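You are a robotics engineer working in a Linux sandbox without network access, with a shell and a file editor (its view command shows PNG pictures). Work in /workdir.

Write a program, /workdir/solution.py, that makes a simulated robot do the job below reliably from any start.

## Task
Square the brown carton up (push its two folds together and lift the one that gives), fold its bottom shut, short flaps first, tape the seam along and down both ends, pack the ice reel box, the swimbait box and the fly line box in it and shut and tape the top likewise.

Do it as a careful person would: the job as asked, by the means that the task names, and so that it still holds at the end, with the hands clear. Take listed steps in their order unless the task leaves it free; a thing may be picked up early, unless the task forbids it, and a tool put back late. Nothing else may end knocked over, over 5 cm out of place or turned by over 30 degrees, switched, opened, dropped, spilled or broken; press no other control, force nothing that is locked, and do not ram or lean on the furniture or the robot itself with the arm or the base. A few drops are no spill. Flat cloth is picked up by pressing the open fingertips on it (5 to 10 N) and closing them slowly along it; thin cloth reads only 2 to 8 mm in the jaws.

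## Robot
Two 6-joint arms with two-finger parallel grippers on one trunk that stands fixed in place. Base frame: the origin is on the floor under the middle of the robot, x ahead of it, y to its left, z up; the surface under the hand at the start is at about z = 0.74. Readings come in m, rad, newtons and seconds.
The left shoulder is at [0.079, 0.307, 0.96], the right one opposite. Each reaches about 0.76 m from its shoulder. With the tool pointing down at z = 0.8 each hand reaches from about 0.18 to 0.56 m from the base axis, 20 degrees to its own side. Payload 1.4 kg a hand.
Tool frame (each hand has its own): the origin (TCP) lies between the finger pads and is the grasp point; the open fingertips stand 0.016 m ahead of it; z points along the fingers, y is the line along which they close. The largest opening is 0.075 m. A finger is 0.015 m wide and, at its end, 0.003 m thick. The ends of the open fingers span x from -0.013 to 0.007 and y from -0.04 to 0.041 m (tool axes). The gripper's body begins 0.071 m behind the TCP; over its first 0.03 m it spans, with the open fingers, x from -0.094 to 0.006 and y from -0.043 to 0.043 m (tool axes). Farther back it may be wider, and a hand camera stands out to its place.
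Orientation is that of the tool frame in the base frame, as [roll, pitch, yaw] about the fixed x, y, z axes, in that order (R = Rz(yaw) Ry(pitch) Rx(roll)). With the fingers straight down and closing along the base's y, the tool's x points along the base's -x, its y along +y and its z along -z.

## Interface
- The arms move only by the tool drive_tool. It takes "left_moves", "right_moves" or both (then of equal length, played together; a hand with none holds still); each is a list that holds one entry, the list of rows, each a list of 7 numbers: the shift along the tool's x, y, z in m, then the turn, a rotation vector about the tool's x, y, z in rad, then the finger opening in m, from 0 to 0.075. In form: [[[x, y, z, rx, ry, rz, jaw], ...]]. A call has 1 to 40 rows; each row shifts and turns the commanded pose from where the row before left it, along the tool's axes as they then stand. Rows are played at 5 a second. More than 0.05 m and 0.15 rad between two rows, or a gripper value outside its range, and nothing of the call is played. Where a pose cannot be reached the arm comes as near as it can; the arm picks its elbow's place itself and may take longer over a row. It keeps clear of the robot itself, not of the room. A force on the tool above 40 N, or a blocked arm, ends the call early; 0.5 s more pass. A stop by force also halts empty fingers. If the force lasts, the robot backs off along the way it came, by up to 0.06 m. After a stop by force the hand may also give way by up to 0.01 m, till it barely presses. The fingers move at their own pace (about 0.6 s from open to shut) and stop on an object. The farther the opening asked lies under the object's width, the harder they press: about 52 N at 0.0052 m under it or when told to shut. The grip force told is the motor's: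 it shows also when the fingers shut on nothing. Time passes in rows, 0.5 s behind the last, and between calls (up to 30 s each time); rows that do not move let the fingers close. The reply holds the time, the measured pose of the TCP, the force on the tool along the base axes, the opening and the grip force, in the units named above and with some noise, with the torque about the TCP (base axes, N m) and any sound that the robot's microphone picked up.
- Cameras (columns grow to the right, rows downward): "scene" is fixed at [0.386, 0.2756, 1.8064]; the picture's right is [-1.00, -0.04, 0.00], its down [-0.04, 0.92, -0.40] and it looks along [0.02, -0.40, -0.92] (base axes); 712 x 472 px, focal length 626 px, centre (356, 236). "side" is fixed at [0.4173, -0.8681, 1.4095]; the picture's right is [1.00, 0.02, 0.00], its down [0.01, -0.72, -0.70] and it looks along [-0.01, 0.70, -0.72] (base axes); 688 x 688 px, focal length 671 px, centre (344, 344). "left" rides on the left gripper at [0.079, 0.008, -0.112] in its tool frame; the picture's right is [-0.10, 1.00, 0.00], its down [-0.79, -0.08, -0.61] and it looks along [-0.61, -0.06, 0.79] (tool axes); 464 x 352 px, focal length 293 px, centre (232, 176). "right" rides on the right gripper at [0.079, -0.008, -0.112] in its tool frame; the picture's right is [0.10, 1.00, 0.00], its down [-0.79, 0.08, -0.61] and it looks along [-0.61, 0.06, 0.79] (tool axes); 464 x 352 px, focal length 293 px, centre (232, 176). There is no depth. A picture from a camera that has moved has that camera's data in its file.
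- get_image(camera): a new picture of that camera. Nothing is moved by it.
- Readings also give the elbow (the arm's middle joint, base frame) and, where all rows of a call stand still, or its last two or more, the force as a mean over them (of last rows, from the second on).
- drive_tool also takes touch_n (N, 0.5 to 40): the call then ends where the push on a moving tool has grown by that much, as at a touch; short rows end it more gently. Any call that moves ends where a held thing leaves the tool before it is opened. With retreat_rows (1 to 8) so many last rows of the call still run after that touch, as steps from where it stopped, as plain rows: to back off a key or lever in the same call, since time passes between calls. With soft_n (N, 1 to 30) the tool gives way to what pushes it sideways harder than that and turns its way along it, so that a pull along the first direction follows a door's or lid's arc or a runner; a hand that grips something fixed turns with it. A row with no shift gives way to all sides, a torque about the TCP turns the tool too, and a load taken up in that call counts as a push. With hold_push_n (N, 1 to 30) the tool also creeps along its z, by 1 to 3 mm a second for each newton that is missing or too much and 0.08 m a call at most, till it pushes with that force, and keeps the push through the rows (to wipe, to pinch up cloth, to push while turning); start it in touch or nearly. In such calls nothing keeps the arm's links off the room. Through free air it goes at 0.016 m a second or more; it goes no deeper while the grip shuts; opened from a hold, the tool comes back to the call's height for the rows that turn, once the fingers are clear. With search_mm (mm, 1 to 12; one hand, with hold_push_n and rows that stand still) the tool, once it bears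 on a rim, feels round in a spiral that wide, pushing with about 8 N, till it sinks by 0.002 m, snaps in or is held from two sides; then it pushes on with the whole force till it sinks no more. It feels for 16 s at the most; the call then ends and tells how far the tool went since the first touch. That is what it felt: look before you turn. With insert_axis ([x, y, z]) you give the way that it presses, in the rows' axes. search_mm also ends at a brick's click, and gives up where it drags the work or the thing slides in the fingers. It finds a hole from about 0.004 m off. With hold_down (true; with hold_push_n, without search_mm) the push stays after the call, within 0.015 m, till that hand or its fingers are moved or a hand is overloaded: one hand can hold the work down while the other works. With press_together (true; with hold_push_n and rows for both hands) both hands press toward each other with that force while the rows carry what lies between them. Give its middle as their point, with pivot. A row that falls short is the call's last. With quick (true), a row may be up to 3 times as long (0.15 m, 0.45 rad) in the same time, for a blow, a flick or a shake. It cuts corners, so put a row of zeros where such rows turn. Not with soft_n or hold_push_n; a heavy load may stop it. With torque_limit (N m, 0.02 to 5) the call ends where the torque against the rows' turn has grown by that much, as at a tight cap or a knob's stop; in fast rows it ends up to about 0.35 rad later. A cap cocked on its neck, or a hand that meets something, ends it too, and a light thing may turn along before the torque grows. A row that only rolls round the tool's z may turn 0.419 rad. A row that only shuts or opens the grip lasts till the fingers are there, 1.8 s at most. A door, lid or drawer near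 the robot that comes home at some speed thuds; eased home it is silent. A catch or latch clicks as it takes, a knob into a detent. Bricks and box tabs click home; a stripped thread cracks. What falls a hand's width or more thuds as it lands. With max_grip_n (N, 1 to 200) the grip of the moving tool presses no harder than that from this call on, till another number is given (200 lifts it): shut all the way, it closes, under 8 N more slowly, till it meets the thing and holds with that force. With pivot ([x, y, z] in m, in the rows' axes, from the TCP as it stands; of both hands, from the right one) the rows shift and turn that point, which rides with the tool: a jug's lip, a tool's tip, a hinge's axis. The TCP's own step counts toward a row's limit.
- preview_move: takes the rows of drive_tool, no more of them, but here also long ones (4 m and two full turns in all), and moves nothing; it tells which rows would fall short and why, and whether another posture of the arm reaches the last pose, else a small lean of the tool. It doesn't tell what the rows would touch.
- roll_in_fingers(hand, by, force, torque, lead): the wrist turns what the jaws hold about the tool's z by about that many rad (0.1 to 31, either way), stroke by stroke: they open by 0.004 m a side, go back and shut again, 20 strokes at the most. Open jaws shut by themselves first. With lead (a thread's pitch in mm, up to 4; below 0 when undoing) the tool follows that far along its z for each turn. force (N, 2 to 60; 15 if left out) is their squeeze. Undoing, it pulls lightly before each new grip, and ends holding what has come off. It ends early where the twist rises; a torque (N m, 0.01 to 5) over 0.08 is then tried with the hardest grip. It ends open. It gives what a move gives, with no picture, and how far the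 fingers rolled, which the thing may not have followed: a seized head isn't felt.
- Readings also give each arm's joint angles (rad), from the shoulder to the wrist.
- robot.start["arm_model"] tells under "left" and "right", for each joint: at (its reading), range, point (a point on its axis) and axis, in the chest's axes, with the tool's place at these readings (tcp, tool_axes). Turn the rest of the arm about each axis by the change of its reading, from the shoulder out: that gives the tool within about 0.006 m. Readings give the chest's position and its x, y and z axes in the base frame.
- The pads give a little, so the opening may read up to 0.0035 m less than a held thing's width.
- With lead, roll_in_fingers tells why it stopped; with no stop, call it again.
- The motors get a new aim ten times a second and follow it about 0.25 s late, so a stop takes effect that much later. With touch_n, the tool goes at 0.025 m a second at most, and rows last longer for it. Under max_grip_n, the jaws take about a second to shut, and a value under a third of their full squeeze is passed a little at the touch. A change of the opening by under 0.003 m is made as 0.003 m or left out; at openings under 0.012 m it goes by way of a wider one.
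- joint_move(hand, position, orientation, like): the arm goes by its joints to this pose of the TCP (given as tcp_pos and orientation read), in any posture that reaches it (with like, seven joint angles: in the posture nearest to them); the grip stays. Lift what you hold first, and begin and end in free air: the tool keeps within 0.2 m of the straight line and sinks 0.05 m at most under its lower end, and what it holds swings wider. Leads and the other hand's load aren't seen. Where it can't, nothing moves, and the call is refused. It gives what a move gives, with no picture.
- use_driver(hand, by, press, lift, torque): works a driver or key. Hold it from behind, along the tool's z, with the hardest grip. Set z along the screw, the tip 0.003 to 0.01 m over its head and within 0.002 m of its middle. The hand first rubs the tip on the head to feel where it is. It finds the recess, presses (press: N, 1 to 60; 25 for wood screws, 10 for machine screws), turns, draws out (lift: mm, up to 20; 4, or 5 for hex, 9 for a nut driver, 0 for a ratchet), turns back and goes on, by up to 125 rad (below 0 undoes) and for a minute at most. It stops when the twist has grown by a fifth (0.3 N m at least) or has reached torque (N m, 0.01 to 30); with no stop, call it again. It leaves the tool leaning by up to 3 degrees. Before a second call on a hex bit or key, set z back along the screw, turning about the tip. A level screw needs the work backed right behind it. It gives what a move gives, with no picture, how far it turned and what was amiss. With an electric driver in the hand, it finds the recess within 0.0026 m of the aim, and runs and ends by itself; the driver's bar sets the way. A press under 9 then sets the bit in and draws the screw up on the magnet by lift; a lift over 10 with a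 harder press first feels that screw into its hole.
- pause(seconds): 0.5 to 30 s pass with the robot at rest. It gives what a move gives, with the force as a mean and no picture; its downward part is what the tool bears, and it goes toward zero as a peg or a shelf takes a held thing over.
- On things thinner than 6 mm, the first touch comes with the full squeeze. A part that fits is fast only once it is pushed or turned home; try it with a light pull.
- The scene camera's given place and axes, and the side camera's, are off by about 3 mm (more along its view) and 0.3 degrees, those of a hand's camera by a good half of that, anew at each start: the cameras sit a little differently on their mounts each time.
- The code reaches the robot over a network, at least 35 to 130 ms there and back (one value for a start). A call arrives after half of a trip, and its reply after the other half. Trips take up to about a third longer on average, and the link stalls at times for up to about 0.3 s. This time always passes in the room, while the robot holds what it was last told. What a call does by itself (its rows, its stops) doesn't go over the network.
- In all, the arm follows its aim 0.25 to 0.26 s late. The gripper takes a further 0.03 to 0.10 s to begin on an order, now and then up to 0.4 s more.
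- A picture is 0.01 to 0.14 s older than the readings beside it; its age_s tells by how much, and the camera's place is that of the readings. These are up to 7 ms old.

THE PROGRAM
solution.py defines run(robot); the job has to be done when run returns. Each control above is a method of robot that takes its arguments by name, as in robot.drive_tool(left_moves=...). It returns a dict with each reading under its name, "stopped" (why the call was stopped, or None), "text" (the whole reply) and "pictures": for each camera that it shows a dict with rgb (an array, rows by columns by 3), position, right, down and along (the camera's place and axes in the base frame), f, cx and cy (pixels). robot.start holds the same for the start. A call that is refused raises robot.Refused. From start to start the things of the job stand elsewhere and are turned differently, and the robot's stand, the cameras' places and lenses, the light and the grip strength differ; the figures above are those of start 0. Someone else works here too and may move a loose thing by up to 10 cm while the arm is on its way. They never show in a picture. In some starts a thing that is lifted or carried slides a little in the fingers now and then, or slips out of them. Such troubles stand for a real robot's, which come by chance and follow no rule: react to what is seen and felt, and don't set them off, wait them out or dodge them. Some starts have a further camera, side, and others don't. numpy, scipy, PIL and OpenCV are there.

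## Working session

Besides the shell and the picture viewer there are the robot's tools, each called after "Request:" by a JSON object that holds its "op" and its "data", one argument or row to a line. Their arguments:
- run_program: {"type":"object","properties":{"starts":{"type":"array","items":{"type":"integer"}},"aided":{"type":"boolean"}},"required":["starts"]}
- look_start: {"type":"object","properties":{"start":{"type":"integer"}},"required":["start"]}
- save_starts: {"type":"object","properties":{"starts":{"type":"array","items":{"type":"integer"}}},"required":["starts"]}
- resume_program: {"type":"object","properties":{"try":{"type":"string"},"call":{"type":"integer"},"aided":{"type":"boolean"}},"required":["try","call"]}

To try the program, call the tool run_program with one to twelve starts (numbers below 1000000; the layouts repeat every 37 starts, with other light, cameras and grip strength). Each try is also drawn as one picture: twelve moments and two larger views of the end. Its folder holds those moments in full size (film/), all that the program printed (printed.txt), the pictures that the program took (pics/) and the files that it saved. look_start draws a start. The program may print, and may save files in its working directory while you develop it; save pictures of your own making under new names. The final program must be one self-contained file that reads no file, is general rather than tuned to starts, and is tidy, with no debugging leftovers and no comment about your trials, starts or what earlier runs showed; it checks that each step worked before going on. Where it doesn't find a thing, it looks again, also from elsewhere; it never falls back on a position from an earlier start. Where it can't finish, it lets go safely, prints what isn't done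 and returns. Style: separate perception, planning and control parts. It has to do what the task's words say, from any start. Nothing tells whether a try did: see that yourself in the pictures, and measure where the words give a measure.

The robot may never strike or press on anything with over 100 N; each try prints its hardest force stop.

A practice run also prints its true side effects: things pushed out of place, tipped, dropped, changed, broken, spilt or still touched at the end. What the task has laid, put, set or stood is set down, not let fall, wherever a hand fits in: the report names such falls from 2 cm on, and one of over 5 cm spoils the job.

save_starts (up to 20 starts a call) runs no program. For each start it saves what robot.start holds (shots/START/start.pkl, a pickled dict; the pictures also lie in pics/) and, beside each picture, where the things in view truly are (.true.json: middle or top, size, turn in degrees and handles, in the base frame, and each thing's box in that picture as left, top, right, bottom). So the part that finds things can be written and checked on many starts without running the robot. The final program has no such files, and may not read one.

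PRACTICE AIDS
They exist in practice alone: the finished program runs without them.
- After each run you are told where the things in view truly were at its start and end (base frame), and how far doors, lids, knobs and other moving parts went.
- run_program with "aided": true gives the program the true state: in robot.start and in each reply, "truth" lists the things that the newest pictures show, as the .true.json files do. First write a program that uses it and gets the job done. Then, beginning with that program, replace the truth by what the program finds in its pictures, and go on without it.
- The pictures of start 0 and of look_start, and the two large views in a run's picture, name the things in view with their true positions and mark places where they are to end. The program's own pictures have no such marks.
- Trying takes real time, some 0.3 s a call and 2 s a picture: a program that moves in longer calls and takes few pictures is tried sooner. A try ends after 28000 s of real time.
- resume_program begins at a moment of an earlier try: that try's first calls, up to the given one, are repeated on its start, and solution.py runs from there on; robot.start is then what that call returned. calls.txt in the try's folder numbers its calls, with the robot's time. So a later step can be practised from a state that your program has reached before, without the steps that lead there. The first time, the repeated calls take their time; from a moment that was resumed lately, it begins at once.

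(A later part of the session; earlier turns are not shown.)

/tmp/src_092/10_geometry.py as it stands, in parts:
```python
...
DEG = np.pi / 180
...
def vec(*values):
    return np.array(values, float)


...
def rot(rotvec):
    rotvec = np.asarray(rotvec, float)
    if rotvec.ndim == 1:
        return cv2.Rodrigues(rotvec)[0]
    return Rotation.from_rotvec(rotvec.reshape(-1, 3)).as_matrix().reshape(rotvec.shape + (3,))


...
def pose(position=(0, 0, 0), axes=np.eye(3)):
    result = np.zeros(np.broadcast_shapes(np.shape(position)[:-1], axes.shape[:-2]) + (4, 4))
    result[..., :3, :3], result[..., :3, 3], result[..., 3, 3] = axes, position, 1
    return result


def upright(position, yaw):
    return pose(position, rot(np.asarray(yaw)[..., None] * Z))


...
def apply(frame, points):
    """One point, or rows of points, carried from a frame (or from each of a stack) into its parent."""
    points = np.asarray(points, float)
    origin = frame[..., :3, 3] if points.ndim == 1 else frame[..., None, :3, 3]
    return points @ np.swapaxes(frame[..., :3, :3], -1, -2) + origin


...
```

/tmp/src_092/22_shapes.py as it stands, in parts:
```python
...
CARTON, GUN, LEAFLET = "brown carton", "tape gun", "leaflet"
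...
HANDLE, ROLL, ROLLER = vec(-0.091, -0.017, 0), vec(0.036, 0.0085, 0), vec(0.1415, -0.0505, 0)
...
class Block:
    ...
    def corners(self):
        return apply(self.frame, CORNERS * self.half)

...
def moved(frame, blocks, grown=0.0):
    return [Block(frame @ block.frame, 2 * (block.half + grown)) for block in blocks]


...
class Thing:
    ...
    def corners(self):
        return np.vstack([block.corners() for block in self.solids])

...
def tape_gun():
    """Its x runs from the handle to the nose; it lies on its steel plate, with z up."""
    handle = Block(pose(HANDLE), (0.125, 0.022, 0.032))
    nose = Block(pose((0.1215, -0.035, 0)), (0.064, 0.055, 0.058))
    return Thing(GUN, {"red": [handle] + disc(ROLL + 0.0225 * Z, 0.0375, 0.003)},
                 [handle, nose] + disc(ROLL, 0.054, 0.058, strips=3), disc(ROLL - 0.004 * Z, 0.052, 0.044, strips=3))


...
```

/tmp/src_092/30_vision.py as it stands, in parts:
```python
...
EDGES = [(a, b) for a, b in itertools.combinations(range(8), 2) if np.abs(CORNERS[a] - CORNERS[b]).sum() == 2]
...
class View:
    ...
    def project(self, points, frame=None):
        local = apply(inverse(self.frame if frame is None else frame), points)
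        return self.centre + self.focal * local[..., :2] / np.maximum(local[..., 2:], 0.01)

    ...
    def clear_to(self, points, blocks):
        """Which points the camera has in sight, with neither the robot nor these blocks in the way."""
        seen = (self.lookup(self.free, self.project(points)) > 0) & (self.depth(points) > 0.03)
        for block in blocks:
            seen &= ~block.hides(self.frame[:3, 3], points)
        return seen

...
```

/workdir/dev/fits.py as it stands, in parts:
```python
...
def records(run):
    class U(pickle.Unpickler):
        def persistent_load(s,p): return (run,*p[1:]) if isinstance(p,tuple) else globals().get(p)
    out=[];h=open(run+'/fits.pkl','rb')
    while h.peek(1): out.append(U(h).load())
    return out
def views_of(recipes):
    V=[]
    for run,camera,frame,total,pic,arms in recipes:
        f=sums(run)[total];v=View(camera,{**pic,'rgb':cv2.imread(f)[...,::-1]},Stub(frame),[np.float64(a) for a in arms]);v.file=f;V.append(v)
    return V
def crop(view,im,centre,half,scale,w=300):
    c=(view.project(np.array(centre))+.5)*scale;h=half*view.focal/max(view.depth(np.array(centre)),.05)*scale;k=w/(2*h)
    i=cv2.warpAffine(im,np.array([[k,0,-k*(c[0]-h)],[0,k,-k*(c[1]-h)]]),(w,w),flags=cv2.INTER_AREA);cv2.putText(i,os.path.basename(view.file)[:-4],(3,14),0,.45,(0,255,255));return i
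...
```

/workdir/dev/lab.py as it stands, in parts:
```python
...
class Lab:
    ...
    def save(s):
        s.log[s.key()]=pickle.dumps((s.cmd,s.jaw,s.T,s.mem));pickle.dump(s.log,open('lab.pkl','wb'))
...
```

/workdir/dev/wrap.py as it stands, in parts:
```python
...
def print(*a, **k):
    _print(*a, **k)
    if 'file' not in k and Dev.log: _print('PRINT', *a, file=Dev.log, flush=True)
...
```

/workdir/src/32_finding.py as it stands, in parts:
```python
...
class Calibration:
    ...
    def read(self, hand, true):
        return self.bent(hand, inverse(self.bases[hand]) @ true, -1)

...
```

View /workdir/v/a.jpg

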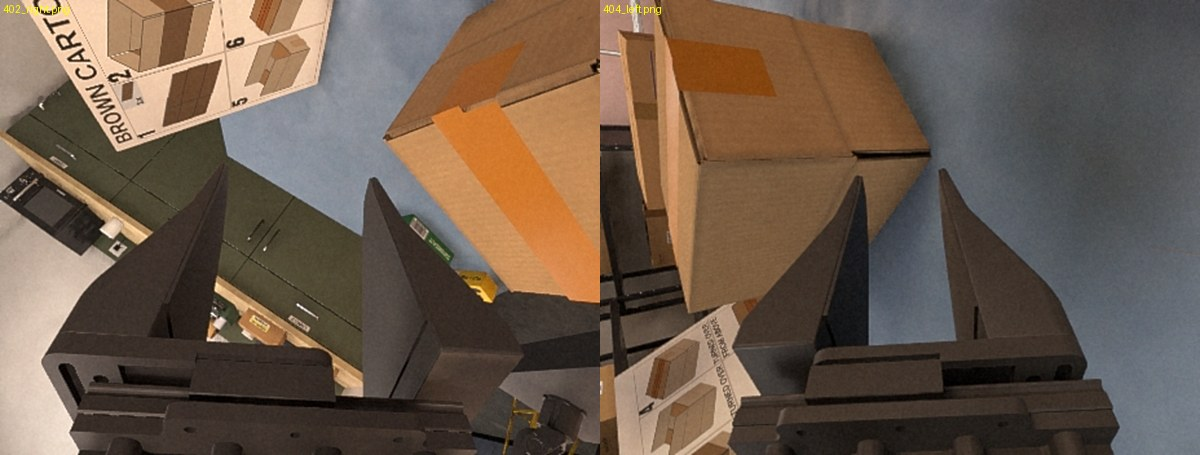

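```bash
cd /workdir; cat src/47_plan_gun.py; grep -n "=====\|PRINT" runs/092_start53/log.txt | cut -c1-150; awk '/===== 7/,0' runs/092_start53/log.txt | grep -v ">travel\|LOC [ifs]" | cut -c1-250 | head -70
```

```text
# ----------------------------------------------------------------------------------------------
# Planning: taking the tape gun up and laying it down. It is the right hand's tool
# ----------------------------------------------------------------------------------------------

GUN_OPENING, GUN_HOVER = 0.055, 0.06


def gun_grip(camera, along, rake):
    """Tool poses in the gun's frame that take the handle from the hub's side; camera is 1 where that is at the nose."""
    camera, along = np.asarray(camera)[..., None], np.asarray(along)[..., None]
    return pose(along * X + HANDLE[1] * Y - 0.008 * Z, tool_axes(swung(-Z, X, rake), camera * swung(X, Z, rake)))


def gun_grips(gun):
    """All grips on the handle from above that keep off the roll, and how much speaks against each."""
    camera, along, rake = grid(vec(-1, 1), vec(-0.115, -0.09, -0.075, -0.045), np.arange(-40, 41, 10) * DEG)
    grips = turned(gun_grip(camera, along, rake), -quarters_over(gun.frame) * SHUT * X, HANDLE)
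    hand = np.vstack([both_fingers(GUN_OPENING), PALM_BALLS])
    keep = clearance(moved_balls(grips, hand), gun.solids) > 0.002
    return grips[keep], (np.abs(along + 0.045) + 0.05 * np.abs(rake))[keep]


def quarters_over(frame):
    """By how many quarter turns about its handle a gun has rolled from lying hub up."""
    return round(np.arctan2(frame[2, 1], frame[2, 2]) / SHUT)


def gun_worth(scene, frames, grips):
    """The worth of taking or leaving the gun at these poses with these grips."""
    tools = (frames @ grips).reshape(-1, 4, 4)
    score = worth("right", [tools, shifted(tools, GUN_HOVER * Z)], GUN_OPENING, scene.blocks(GUN))
    return np.where(clearance(arm_balls("right", tools, GUN_OPENING), [TABLE_BLOCK]) > -0.001, score, 0)


def gun_spots(scene, frames, room):
    """Those poses at which the gun lies on the table and clear of other things."""
    balls = moved_balls(frames, scene.things[GUN].load(pose()))
    free = clearance(balls, scene.blocks(GUN) + TRUNK) > room
    return frames[free & (scene.inland(apply(frames, [ROLL, ROLLER])).min(axis=1) > 0.01)]


def gun_stands(scene, home, grip):
    """Poses beside the work from which the gun can be taken with this grip, the best first."""
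    spots = spots_in((0.27, 0.56), (-0.62, -0.39), 0.025)
    frames = gun_spots(scene, scattered(home, spots, np.arange(0, 101, 12) * DEG), 0.03)
    distance, angle = gap(frames, home)
    score = gun_worth(scene, frames, grip)
    rating = np.minimum(score, 0.22) - 0.3 * distance - 0.03 * angle - np.maximum(frames[:, 1, 3] + 0.46, 0)
    order = np.argsort(-rating)
    return some(frames[order[score[order] > 2 * LEAST][:60]], "to lay the " + GUN)


def righting_poses(scene):
    """Poses in which a gun that has fallen on its edge or hub tips a quarter turn toward lying hub up, when let go."""
    gun = scene.things[GUN]
    over = quarters_over(gun.frame)
    attitudes = [rot(np.sign(over) * 20 * DEG * X)] if abs(over) == 1 else [
        rot(sense * 10 * DEG * X) @ axes for sense, axes in zip((-1, 1), GUN_ON_EDGE)]
    spots = spots_in((0.3, 0.58), (-0.6, -0.3), 0.04)
    frames = np.concatenate([scattered(gun.resting(pose(axes=axes)), spots, np.arange(0, 360, 30) * DEG) for axes in attitudes])
    frames = gun_spots(scene, frames, 0.04)
    return frames[np.argsort(-scene.inland(frames[:, :3, 3]))]


def plan_gun_shift(scene, goals):
    """A grip with which the gun can be taken where it is and laid down at one of the goals; and that goal."""
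    grips, costs = gun_grips(scene.things[GUN])
    score = np.minimum(gun_worth(scene, scene.things[GUN].frame, grips),
                       gun_worth(scene, goals[:, None], grips).reshape(len(goals), len(grips)))
    rating = 1 + np.minimum(score, 0.2) - costs - np.linspace(0, 0.07, len(goals))[:, None]
    goal, grip = best(np.append(np.where(score > LEAST, rating, 0), np.zeros((1, len(grips))), axis=0), "move the " + GUN)
    return grips[grip], goals[goal]


2:[1 1s] ===== 0 finding the things real=1
34:[34 80s] ===== 1 making room real=107
70:[60 119s] ===== 2 laying the carton straight real=155
80:[71 137s] ===== 3 squaring the carton up real=174
134:[113 240s] ===== 4 standing the carton bottom up real=266
161:[130 281s] ===== 5 folding the bottom's short flaps real=305
168:PRINT trying again: the grip has missed the flap
321:[271 534s] ===== 6 folding the bottom's long flaps real=560
354:[302 604s] ===== 7 taping the bottom real=635
379:PRINT trying again: the tape gun has shifted in the fingers
435:PRINT FAILED 7 taping the bottom Stuck('the tape gun is nowhere to be seen') search:2481<f:3135<find_anew:2506<locate:2501<f:3135<approach:2669
[302 604s] ===== 7 taping the bottom real=635
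[306 610s]    fit tape gun 122 144 0.85
[306 610s] LOC tape gun (0.566,-0.545,0.769,11) ['sc', 'ri'] err[1.9 1.4 0. ] +0.8d tilt0 
[307 612s] take_gun:2923 | r[ 0.526 -0.569  0.769] e[1. 1. 8.] 0.7d F[-3. -2. 12.] g55 w87 b 90 89 48 44 t 0 -0 2 1? @0.501,-0.133,0.866 y141 t90
[308 614s]    MOVED tape gun [0.565, -0.546, 0.769] 10.0 -> [0.569, -0.546, 0.769] 11.0 0
[308 614s] fingers right 21.7mm 56.3N
[309 616s] take_gun:2931 | r[ 0.53  -0.568  0.79 ] e[-4.  3. -8.] 2.0d F[ 0. -0. -5.] g22 held[ 7. -3.  9.] w87 b 90 89 48 44 t 0 -0 2 1? @0.501,-0.133,0.866 y141 t90
[311 619s] lay_gun:2936 | r[ 0.496 -0.583  0.769] e[-2. -0.  2.] 1.2d F[ 1. -1.  1.] g22 held[ 5. -2.  7.] w87 b 90 89 48 44 t 0 -0 2 1 @0.501,-0.133,0.866 y141 t90
[312 620s] lay_gun:2938 | r[ 0.496 -0.583  0.767] e[4. 1. 6.] 1.2d F[ 2. -2. 12.] g22 f4:gun0-5 w87 b 90 89 48 44 t 0 -0 2 1 @0.501,-0.133,0.866 y141 t90
[313 623s] fingers right 54.8mm 0.0N
[314 624s] lay_gun:2941 | r[ 0.492 -0.58   0.817] e[ 1.  4. -4.] 0.9d F[-1.  1. -0.] g55 w87 b 90 89 48 44 t 0 -0 2 1? @0.501,-0.133,0.866 y141 t90
[316 624s]    fit tape gun 133 154 0.86
[316 624s] LOC tape gun (0.524,-0.545,0.769,34) ['sc', 'ri'] err[0.5 3.1 0. ] +0.5d tilt0 
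[319 630s]    fit tape gun 113 134 0.84
[319 630s] LOC tape gun (0.522,-0.546,0.769,33) ['sc', 'ri'] err[-2.   1.8  0. ] -0.1d tilt0 
[320 633s] take_gun:2923 | r[ 0.495 -0.582  0.763] e[2. 3. 2.] 0.2d F[-0. -0. -0.] g55 w87 b 90 89 48 44 t 0 -0 2 1 @0.501,-0.133,0.866 y141 t90
[321 635s] fingers right 22.0mm 56.0N
[322 636s] take_gun:2931 | r[ 0.496 -0.582  0.789] e[ -5.   0. -12.] 2.8d F[ 0.  0. -6.] g22 held[-3.  2.  0.] w87 b 90 89 48 44 t 0 -0 2 1? @0.501,-0.133,0.866 y141 t90
[327 648s]    fit tape gun 62 199 0.31
PRINT trying again: the tape gun has shifted in the fingers
[328 649s] withdraw:2394 | l[ 0.481 -0.212  1.106] e[ 2.  1. -0.] 0.2d F[-2.  1. -0.] g0 | r[ 0.599 -0.298  1.102] e[  1.  -2. -10.] 3.5d F[-2.  0. -5.] g22 held[-7. -4.  2.] roller[164.   7.  46.] true[166.   9.  53.] w87 b 90 89 48 44 t 0 -0 2 1 @0
[329 655s]    ! ['heard: thud', 'stopped in row 21 (right hand): the held thing left the tool; the commanded pose is now the measured one']
[330 656s]    MOVED tape gun [0.589, -0.462, 0.788] 98.0 -> [0.497, -0.471, 0.767] 127.0 176
[330 656s] withdraw:2394 | l[ 0.481 -0.212  1.107] e[ 0. -0.  1.] 0.1d F[-1.  2. -0.] g0 | r[ 0.596 -0.498  1.029] e[0. 0. 1.] 0.1d F[ 0. -0.  0.] g0 w87 b 90 89 48 44 t 0 -0 2 1 @0.501,-0.133,0.866 y141 t90
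[333 663s]    fit brown carton 70 87 0.80
[333 663s] LOC brown carton (0.446,-0.196,0.867,-40) ['sc'] err[-4.  -6.1  1. ] -1.5d lean-1.7 up[90. 88. 48. 44.] (stale) w87 b 90 89 48 44 t 0 -0 2 1 @0.501,-0.133,0.866 y141 t90
[335 663s]    fit brown carton 128 147 0.87
[335 663s]    fit brown carton 128 147 0.87
[340 672s]    fit brown carton 281 385 0.73
[340 672s]    fit brown carton 281 385 0.73
[340 672s] LOC brown carton (0.445,-0.192,0.867,-39) ['ri', 'le', 'sc'] err[-5.6 -1.9  1. ] -0.6d lean-2.5 up[90. 88. 48. 46.]  w87 b 90 89 48 44 t 0 -0 2 1 @0.501,-0.133,0.866 y141 t90
[340 672s] FLAPS (0.445,-0.192,0.867,-39) err[-5.6 -1.8  1. ] -0.6d lean-2.4 up[90. 88. 48. 46.]  w87 b 90 89 48 44 t 0 -0 2 1 @0.501,-0.133,0.866 y141 t90
[340 672s]    find tape gun 22 66 0.33 1
[344 682s]    find tape gun 21 67 0.31 1
[346 685s]    find tape gun 39 55 0.71 2
[346 685s] FOUND tape gun (0.476,-0.493,0.791,133) err[-20.6 -21.6  24.1] +6.2d tilt176 
[346 685s]    fit ice reel box 14 22 0.64
[346 685s]    fit fly line box 0 0 0.00
[346 685s]    fit swimbait box 3 10 0.30
[349 691s]    fit tape gun 42 229 0.18
[349 691s]    find tape gun 35 102 0.34 2
[349 691s]    find tape gun 12 52 0.23 2
[351 695s]    find tape gun 22 112 0.20 2
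[353 698s]    find tape gun 42 168 0.25 3
[356 704s]    find tape gun 19 77 0.25 4
[358 710s]    find tape gun 19 77 0.25 5
[360 714s]    find tape gun 21 178 0.12 6
[362 718s]    find tape gun 21 178 0.12 7
[364 724s]    find tape gun 49 145 0.34 8
[366 731s]    find tape gun 49 145 0.34 9
[368 736s]    find tape gun 51 346 0.15 10
[370 742s]    find tape gun 55 313 0.18 11
PRINT FAILED 7 taping the bottom Stuck('the tape gun is nowhere to be seen') search:2481<f:3135<find_anew:2506<locate:2501<f:3135<approach:2669
```

```bash
cd /workdir; python3 dev/fits.py runs/092_start53 327 tape 400; cp v/a.jpg /tmp/1.jpg; python3 dev/fits.py runs/092_start53 349 tape 400; python3 - <<'E'
import cv2,numpy as np,glob
a=cv2.imread('/tmp/1.jpg')[:400,:1200];b=cv2.imread('/workdir/v/a.jpg')[:400,:800]
cv2.imwrite('/workdir/v/a.jpg',np.vstack([a,np.hstack([b,np.zeros((400,400,3),np.uint8)])]))
E
grep -h "CAL\|real=" runs/092_start53/log.txt | head -2 | cut -c1-250; grep -h -B1 "LOAD tape" runs/09[12]_*/log.txt | grep fit | awk '{print $NF}' | sort | tr '\n' ' '
```

```text
[1 1s] ===== 0 finding the things real=1
[33 68s] CAL 1162 1452 [array([-0.1,  0.4, -0.6, -1.1, -0.8, -5.5]), array([ 0.3, -0.5,  0.6,  0.3, -1.6,  0.2])] err[-2.5 -0.9 -0.2] +0.0d lean-88.0 up[0. 0. 0. 0.]  w2 b 0 -0 0 0 t 0? -0 0? 0 @0.499,-0.126,0.742 y-78 t0
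0.53 0.59 0.64 0.69 0.70 0.71 0.71 0.72 0.75 0.76 0.76 0.77 0.78 0.78 0.78 0.78 0.79 0.79 0.80 0.81 0.81 0.82 0.83 
```

View /workdir/v/a.jpg

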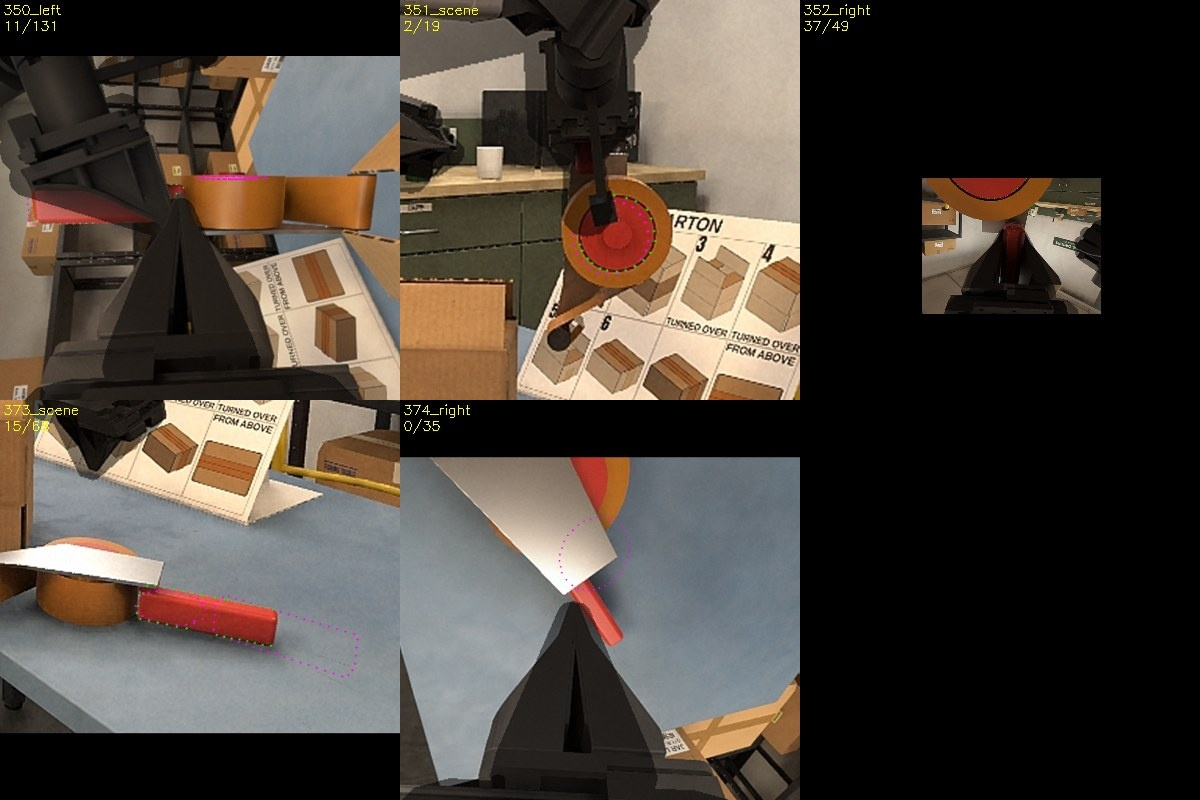

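```bash
cd /workdir; grep -H -A3 "held thing left" runs/0[5-9]*/log.txt | grep "MOVED tape" | cut -c1-140; grep -c "PRINT trying again: the tape gun has slipped" runs/0[5-9]*/log.txt | grep -v ":0" | tr '\n' ' '; echo; ls runs | grep -c "^0[789]"; grep -n "LIMB_ENDS\|^def \|^[A-Z_, ]* =" src/25_clearance.py | cut -c1-170; python3 dev/mont.py v/a.jpg 4 400 runs/092_start53/pics/{371,372,374,375,376,377,378,379}_*.png
```

```text
runs/090_start29/log.txt-[372 634s]    MOVED tape gun [0.707, -0.505, 0.773] 85.0 -> [0.714, -0.507, 0.769] 87.0 0
runs/092_start53/log.txt-[330 656s]    MOVED tape gun [0.589, -0.462, 0.788] 98.0 -> [0.497, -0.471, 0.767] 127.0 176
runs/081_start31/log.txt:1 runs/081_start7/log.txt:1 runs/082_start7/log.txt:1 runs/089_start23/log.txt:1 runs/090_start29/log.txt:1 runs/092_start49/log.txt:1 
73
5:OPEN = 0.075
6:FINGER_BALLS = np.array(
12:PALM_BALLS = np.array(
16:LINK_RADII = vec(0.036, 0.036, 0.045, 0.04, 0.04, 0.04, 0.04, 0.05, 0.04, 0.04, 0.04, 0.05)
17:LIMB_ENDS = (15, 30, 39, 42, 47, 49, 55, 59)
18:FINGERS, PALM, LINKS, UPPER_LINK = slice(0, 30), slice(30, 47), slice(47, 59), slice(55, 59)
19:TABLE_BLOCK = Block(pose((0.6, 0, TABLE - 0.25)), (1.0, 2.4, 0.5))
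20:TRUNK = [Block(pose((0, 0, 0.83)), (0.32, 0.88, 0.07)), Block(pose((-0.02, 0, 1.3)), (0.09, 0.09, 1.0))]
21:PLINTHS = [Block(pose(base - 0.06 * Z), (0.09, 0.09, 0.1)) for base in ARM_BASE.values()]
24:def with_radii(points, radii):
28:def moved_balls(frame, balls):
32:def arm_balls(hand, tool, opening, load=None):
44:def clearance(balls, blocks):
49:def spacing(first, second):
56:def own_room(balls):
63:def joint_line(start, end, step=0.04):
68:def shortened(line, tools_along, is_open, random, rounds=150):
84:def free_path(hand, start, goal, rooms, wanted=0.025, attempts=1500):Traceback (most recent call last):
  File "/workdir/dev/mont.py", line 6, in <module>
    ims=[Image.open(f).convert('RGB') for f in fs]
         ~~~~~~~~~~^^^
    fp = builtins.open(filename, "rb")
FileNotFoundError: [Errno 2] No such file or directory: 'runs/092_start53/pics/372_*.png'
```

View /workdir/v/a.jpg

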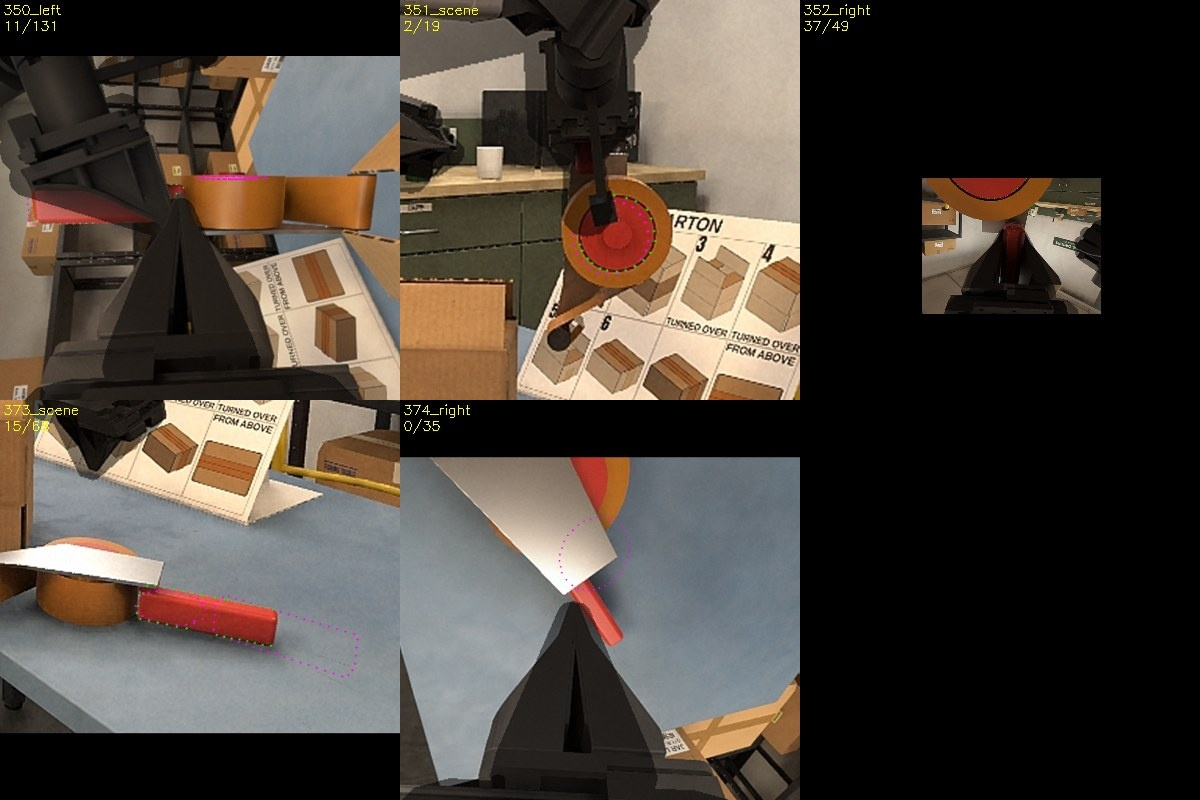

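```bash
cd /workdir; cat > /tmp/c.py <<'E'
exec(open('/workdir/dev/fits.py').read().split("if __name__")[0])
R=[r for r in records('runs/092_start53') if r[1]=='find' and r[4].name==GUN]
r=R[-1]; t=r[2][GUN]; print(t); V=views_of(r[3])
g=tape_gun(); h=np.array(t['handles'][0]); c=np.array(t['centre'])
best=None
for yaw in np.arange(0,360,1):
  for p in np.arange(-6,7):
    f=upright(c,yaw*DEG)@pose(axes=rot(p*DEG*Y)@rot(np.pi*X)); e=np.linalg.norm(apply(f,HANDLE)-h)
    if best is None or e<best[0]: best=(e,yaw,p,f)
print(best[:3]); g.frame=best[3]; np.save('/tmp/flip.npy',g.frame)
ims=[]
for v in V:
    if not v.clear_to(c[None],()).all(): continue
    k=2; im=cv2.resize(np.uint8(v.rgb[...,::-1]),None,fx=k,fy=k)
    for b in [moved(g.frame,g.parts['red'])[0]]:
        P=(v.project(b.corners())+.5)*k
        for a,e in EDGES: cv2.line(im,tuple(np.int32(P[a])),tuple(np.int32(P[e])),(0,255,0),1)
    for x in np.arange(-.04,.161,.02):
      for y in np.arange(-.06,.061,.02):
        cv2.circle(im,tuple(np.int32((v.project(apply(g.frame,vec(x,y,-.028)))+.5)*k)),2 if abs(x)+abs(y)>1e-3 else 4,(255,0,0),-1)
    ims.append(crop(v,im,c,.17,k,400))
ims+= [0*ims[0]]*8
cv2.imwrite('v/a.jpg',np.vstack([np.hstack(ims[:4]),np.hstack(ims[4:8])]))
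E
python3 /tmp/c.py
```

```text
{'name': 'red tape gun', 'centre': [0.497, -0.471, 0.767], 'size': [0.307, 0.125, 0.058], 'yaw': 127.0, 'tilt': 176, 'foot_top_z': [0.727, 0.808], 'handles': [[0.54, -0.555, 0.761]]}
(np.float64(0.0020919690225187962), np.int64(128), np.int64(-4))
```

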